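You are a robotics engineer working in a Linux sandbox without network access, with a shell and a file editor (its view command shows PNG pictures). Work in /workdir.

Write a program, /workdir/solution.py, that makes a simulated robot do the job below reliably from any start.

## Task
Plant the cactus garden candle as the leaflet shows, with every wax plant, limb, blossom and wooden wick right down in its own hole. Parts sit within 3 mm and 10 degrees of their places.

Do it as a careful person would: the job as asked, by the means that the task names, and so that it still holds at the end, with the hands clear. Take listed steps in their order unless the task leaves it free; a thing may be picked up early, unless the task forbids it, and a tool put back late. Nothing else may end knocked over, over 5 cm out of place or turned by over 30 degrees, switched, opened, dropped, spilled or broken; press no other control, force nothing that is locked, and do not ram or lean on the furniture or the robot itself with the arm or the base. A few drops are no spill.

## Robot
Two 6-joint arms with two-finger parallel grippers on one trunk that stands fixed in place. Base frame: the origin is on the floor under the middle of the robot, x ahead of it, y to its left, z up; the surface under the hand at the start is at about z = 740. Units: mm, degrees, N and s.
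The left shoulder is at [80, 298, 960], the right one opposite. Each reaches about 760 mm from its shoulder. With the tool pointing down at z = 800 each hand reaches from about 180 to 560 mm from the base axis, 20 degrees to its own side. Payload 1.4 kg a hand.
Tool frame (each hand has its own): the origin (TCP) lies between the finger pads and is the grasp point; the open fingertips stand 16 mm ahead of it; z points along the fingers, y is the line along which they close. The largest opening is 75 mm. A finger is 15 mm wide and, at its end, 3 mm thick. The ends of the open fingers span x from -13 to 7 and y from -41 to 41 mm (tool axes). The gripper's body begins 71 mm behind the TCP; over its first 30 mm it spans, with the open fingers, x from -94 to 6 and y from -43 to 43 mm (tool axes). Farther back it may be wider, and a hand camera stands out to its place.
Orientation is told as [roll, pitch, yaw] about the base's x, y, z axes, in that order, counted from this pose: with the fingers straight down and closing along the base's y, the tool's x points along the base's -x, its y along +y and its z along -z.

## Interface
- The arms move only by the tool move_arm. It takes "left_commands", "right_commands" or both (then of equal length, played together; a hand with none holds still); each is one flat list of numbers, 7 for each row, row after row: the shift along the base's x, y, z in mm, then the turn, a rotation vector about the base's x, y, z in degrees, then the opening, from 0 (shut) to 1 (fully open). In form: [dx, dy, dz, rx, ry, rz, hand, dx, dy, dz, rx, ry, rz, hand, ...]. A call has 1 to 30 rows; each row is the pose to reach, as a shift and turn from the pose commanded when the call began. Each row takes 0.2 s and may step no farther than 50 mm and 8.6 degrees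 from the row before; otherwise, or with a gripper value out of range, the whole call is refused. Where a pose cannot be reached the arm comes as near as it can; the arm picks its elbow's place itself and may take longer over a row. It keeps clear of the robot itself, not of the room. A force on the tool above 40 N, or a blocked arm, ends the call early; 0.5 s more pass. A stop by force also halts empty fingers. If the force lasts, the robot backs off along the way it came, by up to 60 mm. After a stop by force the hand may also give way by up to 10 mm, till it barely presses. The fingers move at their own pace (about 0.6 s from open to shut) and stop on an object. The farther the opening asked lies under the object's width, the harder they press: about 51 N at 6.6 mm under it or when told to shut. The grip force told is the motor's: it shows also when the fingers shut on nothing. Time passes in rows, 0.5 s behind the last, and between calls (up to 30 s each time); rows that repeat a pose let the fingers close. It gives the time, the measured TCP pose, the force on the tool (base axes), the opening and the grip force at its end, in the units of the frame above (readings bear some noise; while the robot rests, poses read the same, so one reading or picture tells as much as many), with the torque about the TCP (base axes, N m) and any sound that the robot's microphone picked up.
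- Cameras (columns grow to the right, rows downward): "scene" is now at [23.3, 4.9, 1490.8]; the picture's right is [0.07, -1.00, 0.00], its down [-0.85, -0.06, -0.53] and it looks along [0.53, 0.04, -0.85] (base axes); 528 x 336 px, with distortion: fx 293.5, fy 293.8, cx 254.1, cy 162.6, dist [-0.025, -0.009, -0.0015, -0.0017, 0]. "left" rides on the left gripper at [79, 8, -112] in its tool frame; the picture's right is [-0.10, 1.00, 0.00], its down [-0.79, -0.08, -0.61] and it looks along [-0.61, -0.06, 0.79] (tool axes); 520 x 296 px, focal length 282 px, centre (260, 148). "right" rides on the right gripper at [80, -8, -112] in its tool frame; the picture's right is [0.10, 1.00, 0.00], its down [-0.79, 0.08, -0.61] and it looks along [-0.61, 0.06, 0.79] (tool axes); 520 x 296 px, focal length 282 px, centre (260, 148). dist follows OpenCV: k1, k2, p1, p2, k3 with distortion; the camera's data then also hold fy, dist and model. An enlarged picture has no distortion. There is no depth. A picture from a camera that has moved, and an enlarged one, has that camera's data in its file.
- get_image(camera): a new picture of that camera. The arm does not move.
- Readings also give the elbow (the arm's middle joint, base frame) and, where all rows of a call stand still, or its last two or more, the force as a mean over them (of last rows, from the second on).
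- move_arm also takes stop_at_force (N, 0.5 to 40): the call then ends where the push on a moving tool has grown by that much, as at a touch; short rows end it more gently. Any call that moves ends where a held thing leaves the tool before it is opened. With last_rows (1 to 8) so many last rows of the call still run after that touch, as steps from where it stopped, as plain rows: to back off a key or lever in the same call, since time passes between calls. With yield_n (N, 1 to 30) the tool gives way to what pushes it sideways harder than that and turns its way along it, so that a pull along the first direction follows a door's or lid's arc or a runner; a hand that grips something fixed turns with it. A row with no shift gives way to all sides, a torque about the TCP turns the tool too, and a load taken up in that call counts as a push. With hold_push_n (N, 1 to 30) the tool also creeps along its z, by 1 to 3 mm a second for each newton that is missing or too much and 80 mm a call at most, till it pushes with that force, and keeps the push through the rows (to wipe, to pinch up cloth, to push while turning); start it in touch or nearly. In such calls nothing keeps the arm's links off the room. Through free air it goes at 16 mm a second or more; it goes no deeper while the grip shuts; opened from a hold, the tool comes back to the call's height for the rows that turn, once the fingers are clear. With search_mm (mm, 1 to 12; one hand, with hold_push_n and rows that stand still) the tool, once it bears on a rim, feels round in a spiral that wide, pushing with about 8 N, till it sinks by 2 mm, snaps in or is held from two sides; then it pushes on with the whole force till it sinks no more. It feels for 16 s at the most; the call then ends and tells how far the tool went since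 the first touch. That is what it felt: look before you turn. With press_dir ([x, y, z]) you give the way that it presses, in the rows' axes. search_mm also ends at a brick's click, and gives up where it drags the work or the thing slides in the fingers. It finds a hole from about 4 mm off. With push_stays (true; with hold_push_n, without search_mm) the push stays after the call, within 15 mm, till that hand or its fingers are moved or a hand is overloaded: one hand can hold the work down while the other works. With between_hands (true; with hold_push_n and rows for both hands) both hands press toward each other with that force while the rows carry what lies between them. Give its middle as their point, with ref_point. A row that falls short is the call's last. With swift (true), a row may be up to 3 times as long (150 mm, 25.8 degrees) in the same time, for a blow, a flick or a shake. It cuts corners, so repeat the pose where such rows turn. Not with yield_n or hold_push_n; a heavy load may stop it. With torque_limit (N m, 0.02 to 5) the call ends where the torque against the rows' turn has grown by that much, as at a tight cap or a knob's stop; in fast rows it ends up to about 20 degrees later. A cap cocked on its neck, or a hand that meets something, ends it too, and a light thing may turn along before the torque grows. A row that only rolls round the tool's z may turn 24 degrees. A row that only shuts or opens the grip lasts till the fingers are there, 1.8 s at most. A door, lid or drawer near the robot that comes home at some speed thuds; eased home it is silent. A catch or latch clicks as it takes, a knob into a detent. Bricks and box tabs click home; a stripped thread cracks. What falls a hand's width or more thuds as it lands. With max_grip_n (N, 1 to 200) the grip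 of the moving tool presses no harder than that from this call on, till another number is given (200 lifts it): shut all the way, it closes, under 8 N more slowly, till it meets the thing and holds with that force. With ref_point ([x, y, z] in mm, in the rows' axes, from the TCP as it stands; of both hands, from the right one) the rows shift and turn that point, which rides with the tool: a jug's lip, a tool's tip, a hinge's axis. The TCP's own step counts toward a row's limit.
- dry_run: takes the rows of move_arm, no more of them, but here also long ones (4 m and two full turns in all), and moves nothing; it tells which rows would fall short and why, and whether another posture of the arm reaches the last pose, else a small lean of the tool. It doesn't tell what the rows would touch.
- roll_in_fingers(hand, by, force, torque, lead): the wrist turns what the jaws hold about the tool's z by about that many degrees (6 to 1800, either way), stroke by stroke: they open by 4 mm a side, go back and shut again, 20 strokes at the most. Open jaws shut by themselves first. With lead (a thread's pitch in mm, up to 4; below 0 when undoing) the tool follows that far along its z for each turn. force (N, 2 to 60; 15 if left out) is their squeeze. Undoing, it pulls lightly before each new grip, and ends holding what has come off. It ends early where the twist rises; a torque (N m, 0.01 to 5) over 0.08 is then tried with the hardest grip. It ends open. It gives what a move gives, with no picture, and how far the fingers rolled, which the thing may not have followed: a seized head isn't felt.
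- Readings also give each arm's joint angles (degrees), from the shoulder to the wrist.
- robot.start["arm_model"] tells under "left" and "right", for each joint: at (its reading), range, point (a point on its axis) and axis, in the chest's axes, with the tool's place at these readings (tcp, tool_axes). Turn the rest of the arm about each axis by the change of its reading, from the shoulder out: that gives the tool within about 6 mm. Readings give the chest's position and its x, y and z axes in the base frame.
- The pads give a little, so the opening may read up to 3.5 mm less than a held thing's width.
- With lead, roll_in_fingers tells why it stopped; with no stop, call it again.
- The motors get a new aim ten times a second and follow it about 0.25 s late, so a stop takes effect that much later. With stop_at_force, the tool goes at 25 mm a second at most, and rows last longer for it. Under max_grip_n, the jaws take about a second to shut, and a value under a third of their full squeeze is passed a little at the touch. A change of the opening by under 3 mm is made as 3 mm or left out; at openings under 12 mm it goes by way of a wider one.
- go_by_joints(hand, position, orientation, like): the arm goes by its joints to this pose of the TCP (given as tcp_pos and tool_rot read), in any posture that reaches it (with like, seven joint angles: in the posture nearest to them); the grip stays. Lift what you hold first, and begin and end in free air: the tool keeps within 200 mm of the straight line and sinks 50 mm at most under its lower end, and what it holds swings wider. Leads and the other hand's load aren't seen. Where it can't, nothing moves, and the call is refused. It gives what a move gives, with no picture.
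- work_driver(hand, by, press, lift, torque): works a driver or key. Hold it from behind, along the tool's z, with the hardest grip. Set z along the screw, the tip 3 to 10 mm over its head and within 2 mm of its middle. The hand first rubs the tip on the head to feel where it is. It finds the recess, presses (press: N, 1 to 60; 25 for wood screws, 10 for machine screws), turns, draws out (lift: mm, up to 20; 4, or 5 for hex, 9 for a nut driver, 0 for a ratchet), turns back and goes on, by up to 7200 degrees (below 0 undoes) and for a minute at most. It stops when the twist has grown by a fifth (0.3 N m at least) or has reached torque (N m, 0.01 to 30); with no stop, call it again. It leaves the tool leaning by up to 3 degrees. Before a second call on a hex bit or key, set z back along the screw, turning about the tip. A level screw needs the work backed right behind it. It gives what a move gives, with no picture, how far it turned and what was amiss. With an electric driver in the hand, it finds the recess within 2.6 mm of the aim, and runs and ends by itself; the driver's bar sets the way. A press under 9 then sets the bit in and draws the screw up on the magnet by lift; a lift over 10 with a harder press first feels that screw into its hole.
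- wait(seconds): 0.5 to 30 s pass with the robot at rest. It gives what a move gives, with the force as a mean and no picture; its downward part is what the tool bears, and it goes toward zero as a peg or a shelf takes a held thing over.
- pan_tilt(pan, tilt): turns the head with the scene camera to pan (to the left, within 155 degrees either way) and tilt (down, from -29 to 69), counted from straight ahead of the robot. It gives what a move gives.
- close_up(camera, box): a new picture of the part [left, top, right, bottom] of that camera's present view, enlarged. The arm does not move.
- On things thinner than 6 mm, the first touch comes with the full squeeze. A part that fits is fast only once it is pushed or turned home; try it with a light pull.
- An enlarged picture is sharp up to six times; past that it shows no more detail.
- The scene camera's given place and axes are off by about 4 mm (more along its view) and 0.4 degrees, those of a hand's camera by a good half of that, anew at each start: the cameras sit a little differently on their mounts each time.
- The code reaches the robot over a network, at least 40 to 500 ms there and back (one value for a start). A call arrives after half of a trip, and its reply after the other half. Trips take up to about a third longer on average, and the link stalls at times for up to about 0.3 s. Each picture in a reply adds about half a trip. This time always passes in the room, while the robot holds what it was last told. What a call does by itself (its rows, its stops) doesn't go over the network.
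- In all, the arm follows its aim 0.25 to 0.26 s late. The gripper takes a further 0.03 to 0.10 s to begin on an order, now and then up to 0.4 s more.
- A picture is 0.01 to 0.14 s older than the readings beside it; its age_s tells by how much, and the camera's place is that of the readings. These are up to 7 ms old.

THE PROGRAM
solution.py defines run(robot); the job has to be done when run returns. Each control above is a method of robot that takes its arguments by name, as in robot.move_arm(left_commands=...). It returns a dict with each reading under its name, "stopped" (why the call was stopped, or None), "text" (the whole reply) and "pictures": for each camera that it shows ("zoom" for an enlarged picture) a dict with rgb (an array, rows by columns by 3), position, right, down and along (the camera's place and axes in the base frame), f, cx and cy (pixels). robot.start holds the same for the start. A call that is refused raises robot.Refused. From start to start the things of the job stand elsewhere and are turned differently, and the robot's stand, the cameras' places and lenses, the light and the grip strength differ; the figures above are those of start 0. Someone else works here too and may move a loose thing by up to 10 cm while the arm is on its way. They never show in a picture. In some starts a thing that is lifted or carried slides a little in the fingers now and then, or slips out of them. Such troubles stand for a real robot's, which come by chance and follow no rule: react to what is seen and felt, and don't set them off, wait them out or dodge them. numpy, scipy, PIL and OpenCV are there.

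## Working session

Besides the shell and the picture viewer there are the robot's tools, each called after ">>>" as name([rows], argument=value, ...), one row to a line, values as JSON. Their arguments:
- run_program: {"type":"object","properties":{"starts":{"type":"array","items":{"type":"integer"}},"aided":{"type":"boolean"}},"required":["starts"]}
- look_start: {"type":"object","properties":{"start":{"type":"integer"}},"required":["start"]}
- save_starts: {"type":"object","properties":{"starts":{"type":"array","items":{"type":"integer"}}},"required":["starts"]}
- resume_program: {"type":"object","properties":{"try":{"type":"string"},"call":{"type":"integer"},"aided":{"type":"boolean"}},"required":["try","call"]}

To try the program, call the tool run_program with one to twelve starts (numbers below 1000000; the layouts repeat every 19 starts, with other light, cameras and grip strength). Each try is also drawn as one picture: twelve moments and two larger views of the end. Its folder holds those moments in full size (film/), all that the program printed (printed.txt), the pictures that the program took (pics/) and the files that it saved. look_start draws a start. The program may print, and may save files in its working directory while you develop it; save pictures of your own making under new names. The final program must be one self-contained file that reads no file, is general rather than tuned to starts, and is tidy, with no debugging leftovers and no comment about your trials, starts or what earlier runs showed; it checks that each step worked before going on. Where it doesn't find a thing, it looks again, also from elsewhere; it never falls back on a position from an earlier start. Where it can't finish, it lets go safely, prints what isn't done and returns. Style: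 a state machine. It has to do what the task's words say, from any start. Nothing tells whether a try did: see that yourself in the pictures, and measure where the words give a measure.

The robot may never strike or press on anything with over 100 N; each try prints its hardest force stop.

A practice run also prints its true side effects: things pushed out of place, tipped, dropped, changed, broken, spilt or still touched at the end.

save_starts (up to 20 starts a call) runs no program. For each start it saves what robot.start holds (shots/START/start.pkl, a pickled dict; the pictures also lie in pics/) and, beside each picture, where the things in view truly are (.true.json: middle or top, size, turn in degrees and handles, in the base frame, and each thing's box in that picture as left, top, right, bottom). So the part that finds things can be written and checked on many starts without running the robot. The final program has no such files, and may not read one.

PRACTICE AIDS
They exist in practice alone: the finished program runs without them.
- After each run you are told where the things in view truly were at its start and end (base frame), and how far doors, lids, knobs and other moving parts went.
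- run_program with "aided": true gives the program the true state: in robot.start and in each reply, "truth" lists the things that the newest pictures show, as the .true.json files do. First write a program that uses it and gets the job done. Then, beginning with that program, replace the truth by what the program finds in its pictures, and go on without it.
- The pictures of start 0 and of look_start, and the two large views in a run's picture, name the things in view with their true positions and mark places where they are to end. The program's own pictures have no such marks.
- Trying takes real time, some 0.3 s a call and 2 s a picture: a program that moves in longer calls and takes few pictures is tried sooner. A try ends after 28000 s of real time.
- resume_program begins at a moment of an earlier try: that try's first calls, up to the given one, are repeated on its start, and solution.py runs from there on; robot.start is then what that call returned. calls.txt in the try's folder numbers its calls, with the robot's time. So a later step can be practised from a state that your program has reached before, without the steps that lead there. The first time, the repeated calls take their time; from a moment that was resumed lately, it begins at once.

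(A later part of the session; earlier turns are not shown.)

```bash
cd /workdir && cat src/50_robot.py
```

```text
# ---------------------------------------------------------------- the robot
FRICTION = np.array([0.15, 0.4, 0.3, 0.25, 0.25, 0.2])
# The joints' stiffness in N mm for each square degree.
STIFFNESS = np.array([80, 80, 80, 20, 10, 10]) * 1000 * np.radians(1) ** 2
FULL_OPENING = 75.0
LEVERS = np.array([11, 11, 8, 5, 3.5, 2.5])


class Trouble(Exception):
    """A step did not go as planned."""


class Link:
    """The line to the robot. It keeps the latest readings and the board's place."""

    def __init__(self, robot):
        self.robot, self.readings = robot, dict(robot.start)
        self.tools = {hand: read_pose(self.readings, hand) for hand in SIDE}
        self.base = np.eye(4)
        self.free = np.ones(len(MARKS), bool)

    def call(self, name, **arguments):
        reply = getattr(self.robot, name)(**arguments)
        self.readings.update(reply)
        self.tools.update({hand: read_pose(reply, hand) for hand in SIDE if hand + "_tcp_pos" in reply})
        return reply

    def enlarge(self, camera, wide, middle, zoom):
        half = wide.size / 2 / np.clip(zoom, 1, 6)
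        middle = np.clip(middle, half, wide.size - half)
        box = [float(v) for v in (*(middle - half), *(middle + half))]
        picture = self.call("close_up", camera=camera, box=box)["pictures"]["zoom"]
        view = View(picture, wide.pose @ inverse(wide.given) @ given_pose(picture), wide.cast)
        view.slack = wide.slack
        return view


class Head:
    """The scene camera."""

    def __init__(self, link):
        self.link = link
        self.calibration = Calibration(self.cameras, [8, 8, 6, 0.8, 0.8, 0.8], [0.2, 0.2, 0.2, 0.01, 0.01, 0.01])
        self.wide = None

    def cameras(self, given, errors):
        T = self.link.base @ given
        return frame(twist(errors)[..., :3, :3] @ T[:3, :3], T[:3, 3] + errors[..., :3])

    def turn(self, pan, tilt):
        self.link.call("pan_tilt", pan=pan, tilt=tilt)
        picture = self.link.call("get_image", camera="scene")["pictures"]["scene"]
        self.wide = View(picture, given_pose(picture))

    def look(self, X, zoom, learn=False):
        self.wide.pose = self.cameras(self.wide.given, self.calibration.errors)
        view = self.link.enlarge("scene", self.wide, self.wide.project(X), zoom)
        if learn:
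            self.calibration.learn(view.given, view, self.link.free)
            view.pose = self.cameras(view.given, self.calibration.errors)
        return view


def tool_of_camera(R, mount, ray, X, distance):
    """Tool frames of the turns R whose camera has X on a ray of its own."""
    return frame(R, X - R @ (mount[:3, 3] + distance * mount[:3, :3] @ ray))


def in_sight(camera, X, share):
    """Whether a place lies within a share of the field of a hand's camera."""
    Y = apply(inverse(camera), X)
    return (np.abs(Y[:2]) < share * Y[2] * np.array([0.92, 0.52])).all()


class Hand:
    """An arm with its gripper and camera. Frames are true ones, joints are as read."""

    def __init__(self, link, name):
        self.link, self.name, self.other = link, name, None
        self.aim, self.opening = self.joints(), FULL_OPENING
        self.part, self.hold, self.width = None, None, 0.0
        self.wide, self.cast = None, 0j
        self.lag, self.side, self.play = np.zeros(6), np.ones(6), np.zeros(18)
        self.mount = self.given_mount = inverse(link.tools[name]) @ given_pose(link.readings["pictures"][name])
        self.root = frame(p=[60, 300 * SIDE[name], 960])
        self.calibration = Calibration(self.cameras,
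                                       [2, 2, 2, 2.5, 2.5, 3, 8, 8, 4, 0.7, 1.2, 1] + [0.3] * 6,
                                       [0.12, 0.08, 0.1, 0.18, 0.18, 0.12] + [0] * 12)

    def read(self, what):
        return self.link.readings[f"{self.name}_{what}"]

    def joints(self):
        return backward(self.name, self.link.tools[self.name])[0]

    def base(self, errors):
        return self.link.base @ self.root @ twist(errors[..., 6:12]) @ inverse(self.root)

    def errors(self):
        """The arm's lasting errors, and those that the last pictures showed in its present posture."""
        return self.calibration.errors + self.play

    def frames(self, q, errors=None):
        errors = self.errors() if errors is None else errors
        return self.base(errors) @ np.array(links(self.name, q + errors[..., :6]))

    def cameras(self, q, errors=None):
        errors = self.errors() if errors is None else errors
        return self.frames(q, errors)[-1] @ twist(errors[..., 12:]) @ self.mount

    def tool(self):
        return self.frames(self.joints())[-1]

    def body(self):
        frames = self.frames(self.joints())
        return list(zip(LINKS, frames)) + gripper(self.name, frames[-1], self.read("finger_gap"))

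    def carry(self):
        """Keeps the pose of a held part up with the tool."""
        if self.part:
            self.part.pose = self.tool() @ self.hold

    def mend(self, shift):
        """Takes in that the tool truly lies by a shift from where it was thought to be."""
        self.play[6:9] += shift @ self.link.base[:3, :3]
        self.wide.pose = shifted(self.wide.pose, shift)
        self.carry()

    def in_view(self):
        """The solids of the gripper that its own camera can see."""
        return gripper(self.name, self.tool(), self.read("finger_gap"))[:7]

    def solve(self, T):
        """Joints for true tool frames, and the degrees that they keep from their ends."""
        errors = self.errors()
        q, margin = backward(self.name, inverse(self.base(errors)) @ T)
        q = q - errors[:6]
        return q, np.minimum(margin, np.minimum(q - LOW, HIGH - q).min(-1))

    def room(self, q, terrain, least=0, opening=None, body=None):
        """The tiers of margin that rows of joints keep from the terrain, the arm itself, and a body.

        Left to itself, it takes the gripper as it is, with its load, and the other arm for the body.
        """
        frames, (points, needs) = self.frames(q), gripper_points(self.name, self.opening if opening is None else opening)
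        if opening is None and self.part:
            cloud = PART_CLOUDS[self.part.kind]
            points, needs = np.vstack([points, apply(self.hold, cloud.points)]), np.r_[needs, cloud.needs]
        if body is None:
            body = self.other.body() + (self.other.part.body() if self.other.part not in (None, self.part) else [])
        X, needs = apply(frames[-1], points), np.maximum(needs, np.reshape(least, (-1, 1))) + np.zeros((len(q), 1), int)
        tiers = terrain.room(X, needs)
        clear = tiers > 0
        frames, X, needs = frames[:, clear], X[clear], needs[clear]
        upper, *lower = [apply(T, cloud.points) for T, cloud in zip(frames, LINK_CLOUDS)]
        lower = np.concatenate(lower, axis=1)
        itself = np.minimum(room_from(apply(inverse(frames[0]), X), 5, [(LINKS[0], np.eye(4))]),
                            room_from(X, 5, [(SHOULDER, self.link.base @ self.root)]))
        itself[(np.abs(upper[..., 1]) > WALLS).any(1)] = 0
        tiers[clear] = np.min([tiers[clear], 2 * itself, terrain.room(lower, np.array(5)), room_from(X, needs, body),
                               room_from(np.concatenate([upper, lower], axis=1), 5, body)], axis=0)
        return tiers

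    def route(self, goal, terrain):
        """A short and clear path of joints to the goal that the robot accepts, or None.

        It leads through stations: first a few over and behind its ends, then ever more that are strewn about.
        """
        def cost(a, b):
            length = np.linalg.norm((b - a) * LEVERS)
            q = np.linspace(a, b, int(length / 8) + 2)
            places = self.frames(q)[-1][:, :3, 3]
            from_ends = cdist(places, ends[:, :3, 3])
            tiers = self.room(q, terrain, (from_ends.min(1) / 7).astype(int).clip(0, 4))
            if (tiers[from_ends[:, 0] > 20] == 0).any():
                return np.inf
            return 25 + length + np.array([400, 80, 30, 6, 0])[tiers].sum() + 0.3 * (835 - places[:, 2]).clip(0).sum()

        if self.room(goal[None], terrain)[0] == 0:
            return None
        ends, chance = self.frames(np.array([self.aim, goal]))[-1], np.random.default_rng(0)
        ways = (25 * UP, 55 * UP, 100 * UP, -40 * ends[:, :3, 2], 30 * UP - 80 * ends[:, :3, 2])
        q, margin = self.solve(np.concatenate([shifted(ends, way) for way in ways]))
        stations, known, refusals = np.vstack([self.aim, goal, q[margin > 2]]), {}, 0
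        for count in (0, 150, 500):
            if count:
                spreads = chance.uniform(5, 50, (count, 1)) * [0.8, 0.6, 0.6, 1, 1, 1]
                q = np.clip(self.aim + chance.random((count, 1)).round(1) * (goal - self.aim)
                            + spreads * chance.normal(size=(count, 6)), LOW + 8, HIGH - 8)
                stations = np.vstack([stations, q[self.room(q, terrain, 4) > 1]])
            costs = 25 + cdist(stations * LEVERS, stations * LEVERS)
            far = costs > np.sort(costs, axis=1)[:, :13][:, -1:]
            costs[far & far.T] = np.inf
            for (i, j), value in known.items():
                costs[i, j] = value
            while len(known) < 150 + count and refusals < 8:
                before, path = dijkstra(costs, indices=0, return_predecessors=True)[1], [1]
                while path[0] > 0:
                    path.insert(0, before[path[0]])
                if path[0] < 0:
                    break
                legs = list(zip(path, path[1:]))
                new = [leg for leg in legs if leg not in known]
                if not new and self.accepts(self.rows(stations[path[1:]])):
                    return list(stations[path[1:]])
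                refusals += not new
                leg = (new or [max(legs, key=known.get)])[-1]
                costs[leg] = known[leg] = cost(*stations[list(leg)]) if new else np.inf
        return None

    def commands(self, rows):
        origin, numbers, turn = forward(self.name, self.aim), [], np.zeros(3)
        for T in forward(self.name, np.array(rows)):
            short = np.degrees(rotvec(T[:3, :3] @ origin[:3, :3].T))
            turn = min(short, short - 360 * unit(short + 1e-9), key=lambda v: np.linalg.norm(v - turn))
            numbers += [*(T[:3, 3] - origin[:3, 3]), *turn, self.opening / FULL_OPENING]
        return {self.name + "_commands": [float(v) for v in numbers]}

    def accepts(self, rows):
        try:
            reply = self.link.call("dry_run", **self.commands(rows[::-(len(rows) // 30 + 1)][:30][::-1]))
        except self.link.robot.Refused:
            return False
        return "fall short" not in reply["text"]

    def send(self, rows, **options):
        """Plays rows of joints; raises Trouble if the arm does not get through them."""
        self.wide = None
        for start in range(0, len(rows), 30):
            reply = self.link.call("move_arm", **self.commands(rows[start:start + 30]), **options)
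            self.aim = rows[start:start + 30][-1]
            self.carry()
            if reply["stopped"] or "out of reach" in reply["text"]:
                self.aim, self.lag = self.joints(), np.zeros(6)
                raise Trouble(f"the {self.name} arm did not get through: {reply['stopped'] or 'out of reach'}")

    def rows(self, path, step=44.0):
        """Divides a path of joints into rows that the robot accepts."""
        rows = [self.aim]
        for goal in path:
            count = 1
            while True:
                piece = np.linspace(rows[-1], goal, count + 1)
                frames = forward(self.name, piece)
                if all(d < step and a < 8 for d, a in map(apart, frames, frames[1:])):
                    break
                count += 1 + count // 6
            rows += list(piece[1:])
        return rows[1:]

    def travel(self, path):
        """Follows a path at speed, and eases into its corners and its end."""
        eased = []
        for start, goal in zip([self.aim] + path, path):
            length = max(np.linalg.norm((goal - start) * LEVERS), 1)
            eased += [goal + (start - goal) * rest / length for rest in (24, 7, 0) if rest < length]
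        self.lag, self.play = np.zeros(6), np.zeros(18)
        self.send(self.rows(eased))

    def reach(self, goal, terrain):
        """Goes to some joints if there is a clear way."""
        path = self.route(goal, terrain) if np.abs(goal - self.aim).max() > 0.5 else []
        if path:
            self.travel(path)
        return path is not None

    def glide(self, shift, step=4.0):
        """Shifts the tool along a straight line, each joint led by as much as its friction holds it back."""
        start, count = self.joints(), int(np.linalg.norm(shift) / step) + 1
        line, margins = self.solve(shifted(np.array([self.tool()] * (count + 1)), np.linspace(0, shift, count + 1)))
        line = line[np.minimum.accumulate(margins) > 0]
        if len(line) > 1:
            lag = np.where(np.abs(line[-1] - start) > 0.15, np.sign(line[-1] - start) * FRICTION, self.aim - start)
            self.send(self.rows([(self.aim + start + lag) / 2, *(line + lag)]))

    def creep(self, T, start, fresh=False):
        """Comes to T slowly from the shift `start`, each joint turning one known way, so that its friction repeats.

        It learns from each try, and gives the shift that is left.
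        """
        goal, margin = self.solve(T)
        if margin < 0:
            raise Trouble(f"the {self.name} arm does not reach there")
        back = self.solve(shifted(T, start))[0] - goal
        if fresh:
            self.side = np.sign(np.where(np.abs(back) > 0.12, back, self.joints() - goal + 1e-9))
            self.lag = -self.side * FRICTION
        shares = (1, 1, 0.7, 0.5, 0.35, 0.25, 0.17, 0.1, 0.05, 0)
        self.send(self.rows([goal + self.lag + share * (back + 3 * self.side * FRICTION) for share in shares]))
        self.lag += 0.85 * np.clip(goal - self.joints(), -0.5, 0.5)
        return T[:3, 3] - self.tool()[:3, 3]

    def creep_on(self, T):
        """Goes on from a creep to T, as slowly and with the same lead."""
        count = int(apart(T, self.tool())[0] / 1.2) + 2
        self.send(self.rows(np.linspace(self.aim, self.solve(T)[0] + self.lag, count + 1)[1:]))

    def press(self, T, at, force, sway=0.0):
        """Aims at T and presses down through the place `at`, which circles and turns to and fro by `sway` mm and degrees."""
        share = np.linspace(0, 1, 30 if sway else 5)
        swell, angle = sway * np.sqrt(np.sin(np.pi * share).clip(0)), 2 * np.pi * share
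        turns = axis_turn(2, swell * np.sin(2 * angle))
        circle = swell[:, None] * np.c_[np.cos(3 * angle), np.sin(3 * angle), 0 * angle]
        q = self.solve(T)[0]
        levers = (apply(self.frames(q + np.eye(6))[-1] @ inverse(T), at)[:, 2] - at[2])
        rows = self.solve(frame(turns, at + circle - turns @ at) @ T)[0] - force * levers / STIFFNESS
        self.send(self.rows(rows + np.outer((1 - 5 * share).clip(0, 0.75), self.aim - rows[0])))

    def grip(self, opening, **options):
        if opening != self.opening:
            self.opening = float(opening)
            self.send([self.aim], **options)

    def look(self):
        """A wide picture. The holes that it shows correct the places of the camera and the tool."""
        for _ in range(4):
            picture, before = self.link.call("get_image", camera=self.name)["pictures"][self.name], self.link.tools[self.name]
            self.link.tools[self.name] = given_pose(picture) @ inverse(self.given_mount)
            if apart(before, self.link.tools[self.name])[0] < 1:
                break
        q = self.joints()
        self.wide = View(picture, self.cameras(q), self.cast)
        errors, marks = self.calibration.learn(q, self.wide, self.link.free)
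        if marks:
            self.play = errors - self.calibration.errors
        self.wide.pose, self.wide.slack = self.cameras(q), 0.4 if marks else 2.0
        self.carry()

    def zoom(self, X, radius):
        zoom = self.wide.size[1] / 2 / (radius * self.wide.scale(X))
        view = self.link.enlarge(self.name, self.wide, self.wide.project(X), zoom)
        view.hand, view.slack = self, view.slack * max(np.linalg.norm(X - view.eye) / 300, 1)
        return view

    def find_fingers(self, views):
        """Learns where the camera truly sits, from what stays dark in like views before several grounds."""
        tool, gap = self.tool(), self.read("finger_gap")
        view, body = views[-1], gripper(self.name, np.eye(4), gap)
        tips = [Solid(apply(pose, solid.corners)) for solid, pose in (body[0], body[3])]
        near = silhouette(view, [(solid, tool) for solid in tips], 5)
        rest = silhouette(view, [(solid, tool @ pose) for solid, pose in body[1:3] + body[4:]], 2)
        grey = cv2.GaussianBlur(np.max([view.rgb.max(2) for view in views], axis=0), (0, 0), 0.6)
        dark = grey < cv2.threshold(grey[near], 0, 1, cv2.THRESH_OTSU)[0]
        view.slack = 0.01
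        fit = Fit(tips, [Sight(view, dark & near, ~dark, rest)], tool, tool, [3, 3, 3, 0.05, 0.05, 0.05], 4)
        if fit.clash < 0.03:
            self.mount = inverse(fit.pose) @ tool @ self.mount

    def lookouts(self, X, distances):
        """Joints from which the camera faces X, with the camera's frames."""
        heading, lean, roll = np.meshgrid(np.arange(-135, 136, 15), np.arange(-12, 100, 11), (-80, -40, 0, 40, 80))
        R = tool_turn(heading.ravel(), lean.ravel(), roll.ravel())
        tools = np.concatenate([tool_of_camera(R, self.mount, unit(np.array([0, down, 1])), X, distance)
                                for down in (0, -0.3) for distance in distances])
        q, margin = self.solve(tools)
        good = (margin > 10) & (np.abs(q[:, 4]) < 70) & (tools[:, 2, 3] > TABLE + 50)
        return q[good], tools[good] @ self.mount

    def marks_in_view(self, cameras):
        Y = apply(inverse(cameras), MARKS[self.link.free])
        steep = (cameras[:, None, 2, 3] - MARKS[self.link.free, 2]) > 0.28 * np.linalg.norm(Y, axis=-1)
        return (steep & (np.abs(Y[..., :2]) < Y[..., 2:] * [0.88, 0.5]).all(-1) & (Y[..., 2] < 520)
                & ((Y[..., 1] < -0.1 * Y[..., 2]) | (np.abs(Y[..., 0]) < 0.2 * Y[..., 2]))).sum(1)
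```

```bash
cd /workdir && cat src/60_room.py
```

```text
# ----------------------------------------------------------------- the room
KIT = [("large barrel", "green"), ("trunk", "green"), ("large pad", "lime"), ("small barrel", "teal"),
       ("wick", "brown"), ("wick", "brown"), ("leafy rosette", "purple"), ("plump rosette", "green"),
       ("rose", "red"), ("plump rosette", "blue"), ("pale rosette", "white"), ("blossom", "pink"),
       ("blossom", "yellow"), ("blossom", "orange"), ("arm", "green"), ("arm", "green"),
       ("small pad", "lime"), ("small pad", "lime")]
PARKING = {name: np.array([25.0 * side, -45, 120, 70, 0, 0]) for name, side in SIDE.items()}
PEDESTAL = [block((-300, 158), (-480, 480), (0, 895)), block((-300, 80), (-90, 90), (0, 1600))]
LOOSE_HEIGHT = block((-280, 260), (-WALLS, WALLS), (TABLE, 850))


class Part:
    def __init__(self, kind, colour):
        self.kind, self.colour = kind, colour
        self.pose, self.merit, self.views = None, 0.0, []

    def __str__(self):
        return f"{self.colour} {self.kind}"

    def body(self):
        return [(solid, self.pose) for solid in SOLIDS[self.kind]]

    def points(self):
        return apply(self.pose, PART_CLOUDS[self.kind].points)

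    def middle(self):
        return apply(self.pose, MIDDLES[self.kind])


class Room:
    """The robot, the parts, and the ways to see where they are."""

    def __init__(self, robot):
        self.link = Link(robot)
        self.head = Head(self.link)
        self.hands = left, right = [Hand(self.link, name) for name in SIDE]
        left.other, right.other = right, left
        self.parts = [Part(*entry) for entry in KIT]
        self.leaflet, self.wary, self.terrains = [], True, {}

    def lying(self):
        """The parts that have a known place and are in no hand."""
        return [part for part in self.parts if part.pose is not None and all(hand.part is not part for hand in self.hands)]

    def robot(self):
        return [piece for hand in self.hands for piece in hand.body()]

    def terrain(self, without=None):
        """All that is in the way. While the robot is wary, parts may stand anywhere."""
        parts = [part for part in self.lying() if part is not without]
        body = self.leaflet + [(solid, self.link.base) for solid in PEDESTAL] + [(LOOSE_HEIGHT, np.eye(4))] * self.wary
        key = (len(body), *(part.pose.tobytes() for part in parts))
        if key not in self.terrains:
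            heights = raise_ground(GROUND, [piece for part in parts for piece in part.body()])
            self.terrains = dict(list(self.terrains.items())[-1:]) | {key: Terrain(heights, body)}
        return self.terrains[key]

    def go(self, hand, q):
        """Moves an arm clear of all else; the other arm makes way if it has to."""
        for makes_way in (False, True):
            if makes_way and not hand.other.part:
                hand.other.reach(PARKING[hand.other.name], self.terrain())
            if hand.reach(q, self.terrain()):
                return
        raise Trouble(f"the {hand.name} arm has no clear way")

    def park(self):
        for hand in sorted(self.hands, key=lambda hand: -hand.tool()[2, 3]):
            self.go(hand, PARKING[hand.name])
            hand.grip(FULL_OPENING)

    def find_board(self):
        """Finds the board and the leaflet with the scene camera."""
        for pan, tilt, zoom in ((0, 52, 2.6), (0, 52, 2.0), (4, 48, 2.3), (-4, 56, 3.0)):
            self.link.base = np.eye(4)
            self.head.turn(pan, tilt)
            view = self.head.look(np.array([560, -20, WAX]), zoom)
            board = find_trough(view.ground(dark_spots(view.rgb, 11)[:, :2], WAX))
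            if board is None:
                continue
            self.link.base = inverse(board)
            views = [self.head.look(np.array([-50, y, STAND_TOP]), 4, learn=True) for y in (0, -260, 260)]
            self.head.wide.cast = colour_cast(views)
            leaflet = find_leaflet(self.head.look(np.array([200, 0, 860]), 2.2))
            if leaflet is not None:
                self.leaflet = [(solid, leaflet) for solid in LEAFLET]
                return
        raise Trouble("the trough and its leaflet are not in sight")

    def calibrate(self, hand):
        """Shows the holes to a hand's camera from postures that differ as much as can be."""
        side, terrain = SIDE[hand.name], self.terrain()
        q, cameras = map(np.concatenate, zip(*(hand.lookouts(np.array([-30, side * y, WAX]), (230, 300))
                                               for y in (0, 120, 240))))
        marks = hand.marks_in_view(cameras)
        good = np.flatnonzero((marks > 6) & (hand.frames(q)[-1][:, 2, 3] > 885))
        good = good[hand.room(q[good], terrain, least=5) == TIERS]
        q, cameras, marks = q[good], cameras[good], marks[good]
        steepest = (marks - 25 * cameras[:, 2, 2] - np.abs(q[:, 4:]).sum(1) / 10).argmax()
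        chosen, fingers = [steepest], []
        for _ in range(9):
            chosen.append((cdist(q * [2, 1, 1, 1, 1, 0.6], q[chosen] * [2, 1, 1, 1, 1, 0.6]).min(1) + marks).argmax())
        while chosen:
            if not hand.reach(q[chosen.pop(0)], terrain):
                continue
            chosen.sort(key=lambda k: np.abs(q[k] - hand.aim).max())
            hand.look()
            if len(fingers) < 4:
                fingers.append(hand.zoom(hand.tool()[:3, 3], 32))
                if len(fingers) == 4:
                    hand.find_fingers(fingers)
        if len(hand.calibration.sightings) < 6:
            raise Trouble(f"the {hand.name} camera does not find the holes")
        hand.cast = colour_cast([sighting[1] for sighting in hand.calibration.sightings])

    def visible(self, points, eye, body, without=None):
        return 1 - hidden(points, eye, self.terrain(without).heights, body + self.leaflet).mean()

    def face(self, hand, points, eyes, slope, part):
        """Brings a free hand's camera to where it sees the points well, and otherwise than other eyes do."""
        X = points.mean(0)
        q, cameras = hand.lookouts(X, (210, 270, 350, 470))
        q, cameras = np.vstack([hand.aim, q]), np.concatenate([[hand.cameras(hand.aim)], cameras])
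        ways, distances = unit(cameras[:, :3, 3] - X), np.linalg.norm(cameras[:, :3, 3] - X, axis=1)
        worth = (0.25 * np.minimum(hand.marks_in_view(cameras), 4) - ((np.degrees(np.arcsin(ways[:, 2])) - slope) / 16) ** 2
                 - distances / 170 - np.linalg.norm((q - hand.aim) * LEVERS, axis=1) / 700)
        for eye in eyes:
            worth -= 4 * (ways @ unit(eye - X)) ** 4
        worth[0] += 0.7 if in_sight(cameras[0], X, 0.72) and distances[0] > 190 else -100
        other, found = hand.other.body() + (part.body()[1:] if part else []), []
        for batch in np.array_split(np.argsort(-worth)[:1500], 15):
            for k in batch[hand.room(q[batch], self.terrain(), least=5) >= 3][:25]:
                own = gripper(hand.name, cameras[k] @ inverse(hand.mount), hand.opening)[:6]
                found.append((worth[k] - 7 * (1 - self.visible(points, cameras[k, :3, 3], own + other, part)), k))
            if found and max(found)[0] > worth[batch].min(initial=np.inf):
                break
        for _, k in sorted(found, reverse=True)[:4]:
            if hand.reach(q[k], self.terrain()):
                break

    def observe(self, points, part=None, movers=(), slope=42, focus=None, before=()):
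        """Enlarged views of some points from the cameras that see them.

        The movers first find new sides from which they see the points, or at least a focus among them.
        """
        points = points[::1 + len(points) // 40]
        X = points.mean(0)
        radius = np.linalg.norm(points - X, axis=1).max() + 16
        eyes = [hand.cameras(hand.aim)[:3, 3] for hand in self.hands if hand not in movers] + [view.eye for view in before]
        for hand in sorted(movers, key=lambda hand: -SIDE[hand.name] * X[1]):
            self.face(hand, points if focus is None else focus, eyes, slope, part)
            eyes.append(hand.cameras(hand.aim)[:3, 3])
        views = []
        for hand in movers if before else self.hands:
            if hand.wide is None and in_sight(hand.cameras(hand.aim), X, 0.95):
                hand.look()
            if (hand.wide and hand.wide.shows(X, 10)
                    and self.visible(points, hand.wide.eye, hand.in_view() + hand.other.body(), part) > 0.25):
                views.append(hand.zoom(X, radius))
        if all(view.hand for view in before) and self.visible(points, self.head.wide.eye, self.robot(), part) > 0.4:
            views.append(self.head.look(X, 6))
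        for view in views:
            view.robot = self.robot()
        return views

    def sight(self, view, colour, X, part=None, leeway=0.15):
        """What a view tells of a part near X, apart from the robot and the other things."""
        inside, outside = segment(view, colour, view.scale(X), leeway)
        dark = view.rgb.max(2) < min(0.5 * np.percentile(view.rgb.max(2), 97), 110)
        robot = silhouette(view, view.robot, 2) | silhouette(view, view.robot, 9) & dark
        leaflet = silhouette(view, self.leaflet, 3)
        others = [other for other in self.parts if other is not part and other.pose is not None]
        like = silhouette(view, [piece for other in others if alike(colour, other.colour) for piece in other.body()], 1.8)
        ahead = silhouette(view, [piece for other in others if other.colour == "white" for piece in other.body()], 1.8)
        if self.leaflet and (apply(inverse(self.leaflet[0][1]), np.array([X, view.eye]))[:, 2] * [-1, 1] > 0).all():
            ahead |= leaflet
        if colour == "white":
            inside &= ~robot
        return Sight(view, inside & ~like & ~ahead, outside & ~robot & ~ahead, leaflet | morph(like, cv2.MORPH_DILATE, 2))

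    def refit(self, part, views, shift, turn, reach=5, about=None):
        """Fits a part near its known pose, and mends the places of the views and their hands by what the fit shows."""
        sights = [self.sight(view, part.colour, part.middle(), part) for view in views]
        fit = fit_part(part.kind, sights, part.pose, shift, turn, reach, about) if views else None
        if not fit or fit.agree < 0.1 + 2.5 * fit.clash:
            return False
        for view, miss, slack in zip(views, fit.shifts, fit.slacks):
            way = -view.pose[:3, :2] @ miss
            if view.hand and view.hand.wide and apart(view.hand.wide.given, view.given)[0] < 1:
                view.hand.mend(way)
            view.pose, view.slack = shifted(view.pose, way), max(slack, 0.3)
            view.robot = [(solid, shifted(pose, way)) for solid, pose in view.robot]
        part.pose = fit.pose
        for hand in self.hands:
            if hand.part is part:
                hand.hold = inverse(hand.tool()) @ fit.pose
        return True

    def missing(self, colour=None):
        return [part for part in self.parts if part.pose is None and colour in (None, part.colour)]

    def tiles(self, places, zoom):
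        views, robot = [self.head.look(np.array([x, y, STAND_TOP]), zoom) for x, y in places], self.robot()
        for view in views:
            view.robot = robot
        return views

    def sweep(self, slope):
        """Wide views of the whole table from the hands' cameras."""
        views = []
        for y in (420, 220, 20, -20, -220, -420):
            hand = self.hands[y < 0]
            for x in (-160, 110):
                self.face(hand, np.array([x, y, WAX + 5]) + 30 * CROSS * [1, 1, 0], [], slope, None)
                hand.look()
                hand.wide.robot = self.robot()
                views.append(hand.wide)
            if y in (20, -420):
                self.go(hand, PARKING[hand.name])
        return views

    def patches(self, view, colour):
        """Areas, places and radii of the patches of a colour on the table that no known thing accounts for."""
        scale = view.scale(view.ground(view.size / 2, STAND_TOP))
        known = [piece for part in self.parts if part.pose is not None for piece in part.body()]
        mask = segment(view, colour, scale, 0)[0] & ~silhouette(view, self.leaflet + view.robot + known, 3)
        mask = morph(mask, cv2.MORPH_OPEN, (8 if colour == "white" else 1.5) * scale)
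        _, _, stats, centres = cv2.connectedComponentsWithStats(mask.astype(np.uint8))
        high, low = (view.ground(centres[1:], z + 12) for z in (WAX, BOARD))
        X = np.where(ground_at(high)[:, None] >= WAX, high, low)
        sizes = stats[1:] / view.scale(X)[:, None]
        areas, radii = sizes[:, 4] / view.scale(X), sizes[:, 2:4].max(1) / 2
        good = (areas > 30) & (radii < 110) & (np.abs(X[:, :2] - [-10, 0]) < [265, WALLS - 10]).all(1)
        return list(zip(areas[good], X[good], radii[good].clip(18)))

    def search(self, part, views, X, radius):
        """The best fit of a part within a radius of X, or None."""
        sights, near = [self.sight(view, part.colour, X, part) for view in views], turned((-radius, radius), (radius, radius))
        blobs = [sight.inside & silhouette(sight.view, [(near, frame(p=X))]) & ~silhouette(sight.view, self.leaflet, 3)
                 for sight in sights]
        areas = np.array([blob.sum() / view.scale(X) ** 2 for blob, view in zip(blobs, views)])
        starts = [pose for k in np.argsort(-areas)[:2] if areas[k] > 0.02 * SIZES[part.kind] ** 2
                  for pose in guesses(part.kind, sights[k], blobs[k], 3 if SYMMETRY[part.kind] > 1 else 6)]
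        return search_part(part.kind, sights, starts) if starts else None

    def identify(self, colour, X, radius):
        """Looks closely at a patch of colour and takes it for the missing part that suits it best, if one does."""
        views, parts = [], {str(part): part for part in self.missing() if alike(part.colour, colour)}.values()
        for slope in (42, 65):
            views += self.observe(X + radius * CROSS * [1, 1, 0.4], None, self.hands, slope, before=views)
            fits = [(part, self.search(part, views, X, radius + 6)) for part in parts] if views else []
            fits = [(part, fit) for part, fit in fits if fit and fit.merit > (0.22 if part.colour == colour else 0.7)]
            part, fit = max(fits, key=lambda entry: (entry[1].merit - 0.15) * SIZES[entry[0].kind], default=(None, None))
            if len(views) > 1 and (fit.merit > 0.7 if fit else len(views) > 2):
                break
        if fit:
            part.pose, part.merit, part.views = fit.pose, fit.merit, views
        return bool(fit)

    def pursue(self, colour, views):
        """Follows up the patches of a colour in some views until no part of that colour is missing."""
        vain = []
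        while self.missing(colour) and len(vain) < 4:
            leads = [patch for view in views for patch in self.patches(view, colour)]
            leads = [lead[1:] for lead in sorted(leads, key=lambda lead: -lead[0])]
            if colour == "brown":
                leads = [(apply(seat, 10 * UP), 20) for seat in SEATS["wick"][2:] if self.vacant(seat[:3, 3])] + leads
            leads = [(X, radius) for X, radius in leads if all(np.linalg.norm(X - seen) > 20 for seen in vain)]
            if not leads:
                return
            if not self.identify(colour, *leads[0]):
                vain.append(leads[0][0])

    def survey(self):
        """Finds the parts whose places are not known: with the scene camera first, then with the hands' cameras."""
        sought = self.missing()
        for slope in (None, 75, 45):
            if self.missing():
                self.park()
                self.wary = True
                views = self.sweep(slope) if slope else self.tiles([(x, y) for x in (-150, 110) for y in (465, 155, -155, -465)], 3.6)
                for colour in ("green", "teal", "lime", "purple", "red", "blue", "pink", "yellow", "orange", "white", "brown"):
                    self.pursue(colour, views)
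                self.wary = False
        for part in sorted(sought, key=lambda part: -part.merit):
            if part.pose is not None and part.merit < 0.75:
                fit = self.search(part, part.views, part.middle(), SIZES[part.kind] / 2)
                if fit and fit.merit > part.merit:
                    part.pose, part.merit = fit.pose, fit.merit
            part.views = []
        self.link.free = np.array([self.vacant(mark) for mark in MARKS])

    def vacant(self, hole):
        return all(np.linalg.norm(part.pose[:3, 3] - hole) > 6 for part in self.lying())

    def fits(self, part, seat):
        """Whether a part can be lowered into a seat without meeting another."""
        points = PART_CLOUDS[part.kind].points
        X = apply(shifted(seat, 3 * UP), points[points[:, 2] >= 0])
        return self.terrain(part).room(X[None], np.array(0))[0] > 0

    def audit(self):
        """Forgets the places of the parts that the scene camera shows to be elsewhere."""
        for view in self.tiles([(-60, y) for y in (340, 0, -340)], 2.8):
            for part in self.lying():
                if part.colour not in ("white", "brown") and view.shows(part.middle(), 25):
                    core = morph(silhouette(view, part.body()), cv2.MORPH_ERODE, 2)
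                    sight = self.sight(view, part.colour, part.middle(), part)
                    if (core & sight.outside).sum() > 0.45 * core.sum() and not hidden(part.middle()[None], view.eye)[0]:
                        part.pose = None
```

```bash
cd /workdir && cat src/65_grasps.py src/70_plan.py src/75_goals.py
```

```text
# ------------------------------------------------------------------- grasps
def pinch(z, width, flaw=0.0, yaw=90, tilt=0, x=0.0):
    """A place on a part where the fingers can close: its middle, its line, its width, and what speaks against it."""
    return np.array([x, 0, z]), (axis_turn(2, yaw) @ axis_turn(1, tilt))[:, 0], width, flaw


PEG_PINCH = pinch(-4.5, 6, 1.5)
PINCHES = {
    "large barrel": [pinch(15.5, 49.5, abs(tilt) / 15, tilt=tilt) for tilt in (0, -20, 20, -40, 40)] + [PEG_PINCH],
    "small barrel": [pinch(11.5, 37.2, abs(tilt) / 15, tilt=tilt) for tilt in (0, -20, 20, -40, 40)] + [PEG_PINCH],
    "trunk": ([pinch(z, 25.4, abs(z - 45) / 30, yaw) for z in (7, 12, 28, 42, 51, 56, 63, 71) for yaw in range(0, 180, 30)]
              + [pinch(z, 53.2, 0.8, 0, x=x) for x, z in ((-14, 21), (14, 49))]
              + [pinch(z, 17, 2, yaw, x=x) for x, z in ((-32, 34), (32, 46)) for yaw in range(0, 180, 45)]),
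    "large pad": [pinch(z, 14) for z in (18, 31, 44)] + [pinch(z, 48, 0.6, 0) for z in (30, 42)],
    "small pad": ([pinch(z, 10.4, abs(z - 17) / 12, x=0.31 * z) for z in (10, 17, 25)]
                  + [pinch(z, 24, 0.8, 0, 15, 0.31 * z) for z in (15, 20)]),
    "wick": [pinch(z, width, flaw, yaw) for z in (6, 12, 18) for width, flaw, yaw in ((2, 0, 90), (12, 0.8, 0))],
    "arm": [pinch(z, 17, abs(z - 14) / 15) for z in (6, 13, 19)] + [PEG_PINCH],
    "blossom": [pinch(4.5, 22.5), PEG_PINCH],
    "leafy rosette": [pinch(7.5, 31), PEG_PINCH],
    "pale rosette": [pinch(7.5, 31), PEG_PINCH],
    "plump rosette": [pinch(6.5, 31), PEG_PINCH],
    "rose": [pinch(9.5, 31), PEG_PINCH],
}
# Where a pinch may lie on the finger pads, as x and z of the tool, and what speaks against it.
BITES = [(-1, 7, 0.0), (0, 10, 0.4), (1.5, 11.5, 1.1), (2.5, 12.5, 2.2)]
TAKING, LEAVING, LEAST_OPENING = 7.0, 3.5, 13.0
STANDOFF, LIFT = 38.0, 32.0
CRAMP = np.array([np.inf, 2.5, 1.2, 0.5, 0.0])


def opened(width, more):
    return np.clip(width + more, LEAST_OPENING, FULL_OPENING)


def backed(tools, distance):
    return shifted(tools, -distance * tools[..., :3, 2])


def spins_of(kind):
    return SPINS[36 if SYMMETRY[kind] == 36 else 1]


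class Grasps:
    """Frames of the tool in a part's frame, each with the width between the fingers and a cost."""

    def __init__(self, tools, widths, costs):
        self.tools, self.widths, self.costs = np.array(tools), np.array(widths, float), np.array(costs, float)

    def __len__(self):
        return len(self.costs)

    def dearer(self, more):
        """Those that are still possible with some more cost."""
        costs = self.costs + more
        return Grasps(*(values[np.isfinite(costs)] for values in (self.tools, self.widths, costs)))


@cache
def grasps_of(kind):
    """All grasps of a kind of part, apart from the turns of a round one about its axis."""
    found, body = [], [(solid, np.eye(4)) for solid in SOLIDS[kind]]
    for middle, line, width, flaw in PINCHES[kind]:
        for y in (line,) if SYMMETRY[kind] == 36 else (line, -line):
            z = unit(y * y[2] - UP)
            turns = np.column_stack([np.cross(y, z), y, z]) @ axis_turn(1, np.arange(0, 360, 7.5))
            found += [(frame(R, middle - R @ [x, 0, depth]), width, flaw + risk)
                      for R in turns for x, depth, risk in BITES[:2 if SIZES[kind] > 70 else None]]
    grasps = Grasps(*zip(*found))
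    clear = np.ones(len(grasps), bool)
    for more, distance in ((3, 0), (TAKING, 8), (TAKING, 16), (TAKING, 26)):
        points, _ = gripper_points("left", grasps.widths + more)
        clear &= room_from(apply(backed(grasps.tools, distance), points), 0, body) > 0
    return grasps.dearer(np.where(clear, 0, np.inf))


# ----------------------------------------------------------------- planning
BY_SEAT, BY_HANDOVER = 3.5, 4.5


def strain(q, margin):
    """The cost of postures that come near the ends of the joints."""
    bend = np.abs(q[..., 4])
    return np.where((margin > 3) & (bend < 78), (14 - margin).clip(0) / 5 + (bend - 55).clip(0) / 15, np.inf)


@dataclass(eq=False)
class Way:
    """How a part gets on from a grasp: into a hole, or at the joints `meeting` into a grasp of the other hand."""
    cost: float = np.inf
    hand: Hand = None
    grasp: np.ndarray = None
    width: float = 0.0
    target: np.ndarray = None
    meeting: np.ndarray = None
    next_grasp: np.ndarray = None
    next_width: float = 0.0


class Planner:
    """Finds the cheapest way of one part to one of some poses, each of which has a cost of its own.

    After failures the costs of the grasps are shuffled, so that other ones get their turn.
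    """

    def __init__(self, room, part, goals, failures):
        self.room, self.part, self.goals = room, part, goals
        self.terrain, self.spins, grasps = room.terrain(part), spins_of(part.kind), grasps_of(part.kind)
        self.grasps = grasps.dearer(3.0 * failures * np.random.default_rng(failures).random(len(grasps)) ** 0.5)

    def access(self, hand, pose, grasps, more):
        """The cost of each grasp on the part at a pose, with the way in and out, and the part's best spin for it."""
        poses = pose @ self.spins
        tools, openings = poses @ grasps.tools[:, None], opened(grasps.widths, more)
        costs = strain(*hand.solve(tools))
        g, s = np.nonzero(np.isfinite(costs))
        for rows in np.array_split(np.arange(len(g)), len(g) // 1500 + 1):
            points, needs = gripper_points(hand.name, openings[g[rows]])
            costs[g[rows], s[rows]] += CRAMP[self.terrain.room(apply(tools[g[rows], s[rows]], points), needs)]
        costs += 0.004 * np.abs(hand.solve(tools)[0][..., 4:]).sum(-1)
        costs[np.argsort(np.argsort(costs, axis=1), axis=1) > 2] = np.inf
        for distance, rise in ((STANDOFF, 0), (0, LIFT), (0, 0), (14, 0), (0, 12)):
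            g, s = np.nonzero(np.isfinite(costs))
            q, margin = hand.solve(shifted(backed(tools[g, s], distance), rise * UP))
            tiers = hand.room(q, self.terrain, 0, openings[g], [])
            costs[g, s] += 0.15 * (strain(q, margin) + CRAMP[tiers])
        return costs.min(1), poses[costs.argmin(1)]

    def placing(self, hand, grasps, targets):
        """The cost of putting the part down from each grasp, and the pose to put it in."""
        best, poses = np.full(len(grasps), np.inf), np.zeros((len(grasps), 4, 4))
        for target, extra in targets:
            costs, spun = self.access(hand, shifted(target, 1.5 * UP), grasps, LEAVING)
            better = costs + extra < best
            best[better], poses[better] = costs[better] + extra, shifted(spun[better], -1.5 * UP)
        return best, poses

    def picking(self, hand, pose, grasps):
        """The grasps that can take the part from a pose, turned as they have to be."""
        costs, spun = self.access(hand, pose, grasps, TAKING)
        return Grasps(inverse(pose) @ spun @ grasps.tools, grasps.widths, grasps.costs).dearer(costs)

    def finishing(self, hand, targets):
        return self.grasps.dearer(self.placing(hand, self.grasps, targets)[0])

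    def stopovers(self):
        """Seats from which the part can be taken to its goal, with the cost of that."""
        last = {hand: self.finishing(hand, self.goals) for hand in self.room.hands}
        barred = [goal for goal, _ in self.goals] + [self.part.pose] * (self.part in self.room.lying())
        seats = [seat for seat in SEATS[self.part.kind] if seat[2, 3] < WAX and self.room.fits(self.part, seat)
                 and not any(same_place(self.part.kind, seat, pose, 6, 30) for pose in barred)]
        seats.sort(key=lambda seat: max(apart(seat, self.room.link.base @ hand.root)[0] for hand in last))
        costs = [min(self.picking(hand, seat, grasps).costs.min(initial=np.inf) for hand, grasps in last.items())
                 for seat in seats[:6]]
        return [(seat, cost + BY_SEAT) for seat, cost in zip(seats, costs) if cost < np.inf]

    def direct(self, hand, held, targets):
        costs, poses = self.placing(hand, held, targets)
        if not np.isfinite(costs).any():
            return Way()
        k = (costs + held.costs).argmin()
        return Way(costs[k] + held.costs[k], hand, held.tools[k], held.widths[k], poses[k])

    def pairs(self, giver, held, taken):
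        """Pairs of grasps that leave each other room, cheapest first: their cost, their numbers, and the second one as spun."""
        chance = np.random.default_rng(0)
        i, j = (np.argsort(grasps.costs + chance.random(len(grasps)))[:600] for grasps in (held, taken))
        axes = self.spins[:, :3, :3] @ taken.tools[j, None, :3, 2:3]
        cos = np.einsum("ia,jsa->ijs", held.tools[i, :3, 2], axes[..., 0])
        rank = (held.costs[i, None, None] + taken.costs[j, None] + 3 * chance.random(cos.shape, np.float32)
                + np.where(cos < 0.55, 2 * cos.clip(0), np.inf))
        a, b, s = np.unravel_index(np.argsort(rank, axis=None)[:min(6000, np.isfinite(rank).sum())], rank.shape)
        i, j, spun = i[a], j[b], self.spins[s] @ taken.tools[j[b]]
        tiers = np.full(len(i), TIERS)
        for one, two in ((0, TAKING), (TAKING, 0)):
            sides = [(giver.name, held.tools[i], held.widths[i] + one), (giver.other.name, spun, taken.widths[j] + two)]
            for (name, tools, openings), (other, frames, gap) in (sides, sides[::-1]):
                for rows in np.array_split(np.flatnonzero(tiers), 6):
                    points, needs = gripper_points(name, openings[rows])
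                    X = apply(inverse(frames[rows]) @ tools[rows], points)
                    tiers[rows] = np.minimum(tiers[rows], room_from_gripper(X, np.maximum(needs, 2), other, gap[rows]))
        costs = held.costs[i] + taken.costs[j] + 1.3 * CRAMP[tiers]
        return [(costs[k], i[k], j[k], spun[k]) for k in np.argsort(costs) if tiers[k]]

    def postures(self, hand):
        """Joints and tool frames with which a hand can offer a part in front of the trough."""
        turns = tool_turn(*(grid.ravel() for grid in np.meshgrid(
            np.arange(-150, 151, 15), np.arange(5, 111, 13), np.arange(-180, 180, 20))))
        places = apply(self.room.link.base, [(x, y, z) for x, z in ((370, 930), (430, 850), (470, 900)) for y in (-70, 0, 70)])
        tools = frame(turns[:, None], places).reshape(-1, 4, 4)
        q, margin = hand.solve(tools)
        costs = np.where(margin > 8, strain(q, margin), np.inf)
        good = np.isfinite(costs)
        costs = costs[good] - 0.2 * np.minimum(hand.marks_in_view(tools[good] @ hand.mount), 3)
        return q[good], tools[good], costs

    def meeting(self, giver, postures, grasp, width, next_grasp, next_width):
        """The cost and the giver's joints of the best posture for a handover."""
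        q, tools, costs = postures
        taker, poses = giver.other, tools @ inverse(grasp)
        (at, margin), (before, spare) = (taker.solve(backed(poses @ next_grasp, distance)) for distance in (0, STANDOFF))
        away, rest = giver.solve(backed(tools, STANDOFF))
        costs = costs + strain(at, margin - 4) + 0.3 * strain(before, spare - 2) + 0.3 * strain(away, rest)
        best = np.argsort(costs)[:min(120, np.isfinite(costs).sum())]
        for hand, joints, gap in ((giver, q, width), (taker, at, next_width), (taker, before, next_width), (giver, away, width)):
            best = best[hand.room(joints[best], self.terrain, 5, opened(gap, TAKING), []) > 1]
        best = best[self.terrain.room(apply(poses[best], PART_CLOUDS[self.part.kind].points), 5) > 2]
        costs[best] -= 0.3 * np.minimum(taker.marks_in_view(taker.cameras(before[best])), 3)
        for k in best[np.argsort(costs[best])][:8]:
            if all(hand.room(joints[k:k + 1], self.terrain, 5, gap, list(zip(LINKS, hand.other.frames(others[k]))))[0] > 1
                   for hand, joints, others, gap in ((taker, at, q, next_width), (giver, q, at, width))):
                return costs[k] + 1.5, q[k]
        return np.inf, None

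    def handovers(self, giver, held, taken, count):
        """The cheapest ways to pass the part from some grasps of a hand to some of the other one."""
        if not len(held) or not len(taken):
            return []
        ways, postures, tried = [], self.postures(giver), []
        for cost, i, j, spun in self.pairs(giver, held, taken):
            offset = inverse(held.tools[i]) @ spun
            key = np.r_[offset[:3, :3].ravel(), held.tools[i, 2, :3] * (count > 10)]
            if tried and np.linalg.norm(tried - key, axis=1).min() < 0.25:
                continue
            tried.append(key)
            more, q = self.meeting(giver, postures, held.tools[i], held.widths[i], spun, taken.widths[j])
            if q is not None:
                ways.append(Way(cost + more + BY_HANDOVER, giver, held.tools[i], held.widths[i], None, q, spun, taken.widths[j]))
            if len(ways) == count or len(tried) == 150:
                break
        return ways

    def best(self, sources):
        """The cheapest way from some grasps of each hand, trying the roundabout ones only if they can pay."""
        def cheapest(ways):
            return min(ways, key=lambda way: way.cost, default=Way())

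        sources = {hand: held for hand, held in sources.items() if len(held)}
        least = min((held.costs.min() for held in sources.values()), default=np.inf)
        way, targets = cheapest(self.direct(hand, held, self.goals) for hand, held in sources.items()), self.goals
        if way.cost > least + BY_SEAT + 2:
            targets = self.goals + self.stopovers()
            way = cheapest([way] + [self.direct(hand, held, targets[len(self.goals):]) for hand, held in sources.items()])
        if way.cost > least + BY_HANDOVER + 4:
            way = cheapest([way] + [found for hand, held in sources.items()
                                    for found in self.handovers(hand, held, self.finishing(hand.other, targets), 6)])
        if way.cost > least + 2 * BY_HANDOVER + 6:
            for hand, held in sources.items():
                back = self.handovers(hand.other, self.grasps, self.finishing(hand, targets), 40)
                between = Grasps([w.grasp for w in back], [w.width for w in back], [w.cost for w in back])
                way = cheapest([way] + self.handovers(hand, held, between, 6))
        return way

    def from_rest(self):
        return self.best({hand: self.picking(hand, self.part.pose, self.grasps) for hand in self.room.hands})

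    def from_hand(self, hand, planned):
        """The way on from the grasp as it is seen, or else as it was planned, if that is much the same."""
        near = same_place(self.part.kind, hand.hold, inverse(planned), 4, 8)
        grasps = Grasps([inverse(hand.hold), planned], [hand.width] * 2, [0, 3 if near else np.inf])
        return self.best({hand: grasps.dearer(0)})


# ------------------------------------------------------------------ the job
@dataclass(eq=False)
class Goal:
    """A hole that the leaflet shows a part in: in the trough, or on the part of another goal."""
    step: int
    name: str
    place: np.ndarray
    carrier: object = None
    part: Part = None
    failures: int = 0

    def ready(self):
        return not self.carrier or self.carrier.part is not None

    def poses(self, kind):
        """The pose that the leaflet shows and, at a cost, one that looks the same."""
        pose = self.carrier.part.pose @ self.place if self.carrier else self.place
        return [(pose, 0.0)] + [(pose @ SPINS[2][1], 12.0)] * (SYMMETRY[kind] == 2)

    def holds(self, pose, distance, degrees):
        kind = dict((f"{colour} {kind}", kind) for kind, colour in KIT)[self.name]
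        return pose is not None and same_place(kind, pose, self.poses(kind)[0][0], distance, degrees)


def leaflet_goals():
    def in_trough(step, name, hole):
        return Goal(step, name, frame(axis_turn(2, -90), (*TROUGH_HOLES[hole][:2], WAX)))

    def on(carrier, name, x, z, yaw=0):
        return Goal(4, name, frame(axis_turn(2, yaw), (x, 0, z)), carrier)

    barrel, trunk, pad, left_wick, right_wick, small = first = [in_trough(2, name, hole) for name, hole in (
        ("green large barrel", "large barrel"), ("green trunk", "trunk"), ("lime large pad", "large pad"),
        ("brown wick", "left wick"), ("brown wick", "right wick"), ("teal small barrel", "small barrel"))]
    rosettes = [in_trough(3, f"{colour} {kind}", colour + " rosette") for kind, colour in KIT if "rose" in kind]
    return first + rosettes + [on(trunk, "green arm", -32, 41), on(trunk, "green arm", 32, 53),
                               on(pad, "lime small pad", -12.5, 53, 180), on(pad, "lime small pad", 12.5, 53),
                               on(trunk, "yellow blossom", 0, 87), on(barrel, "pink blossom", 0, 38),
                               on(small, "orange blossom", 0, 28)]
```

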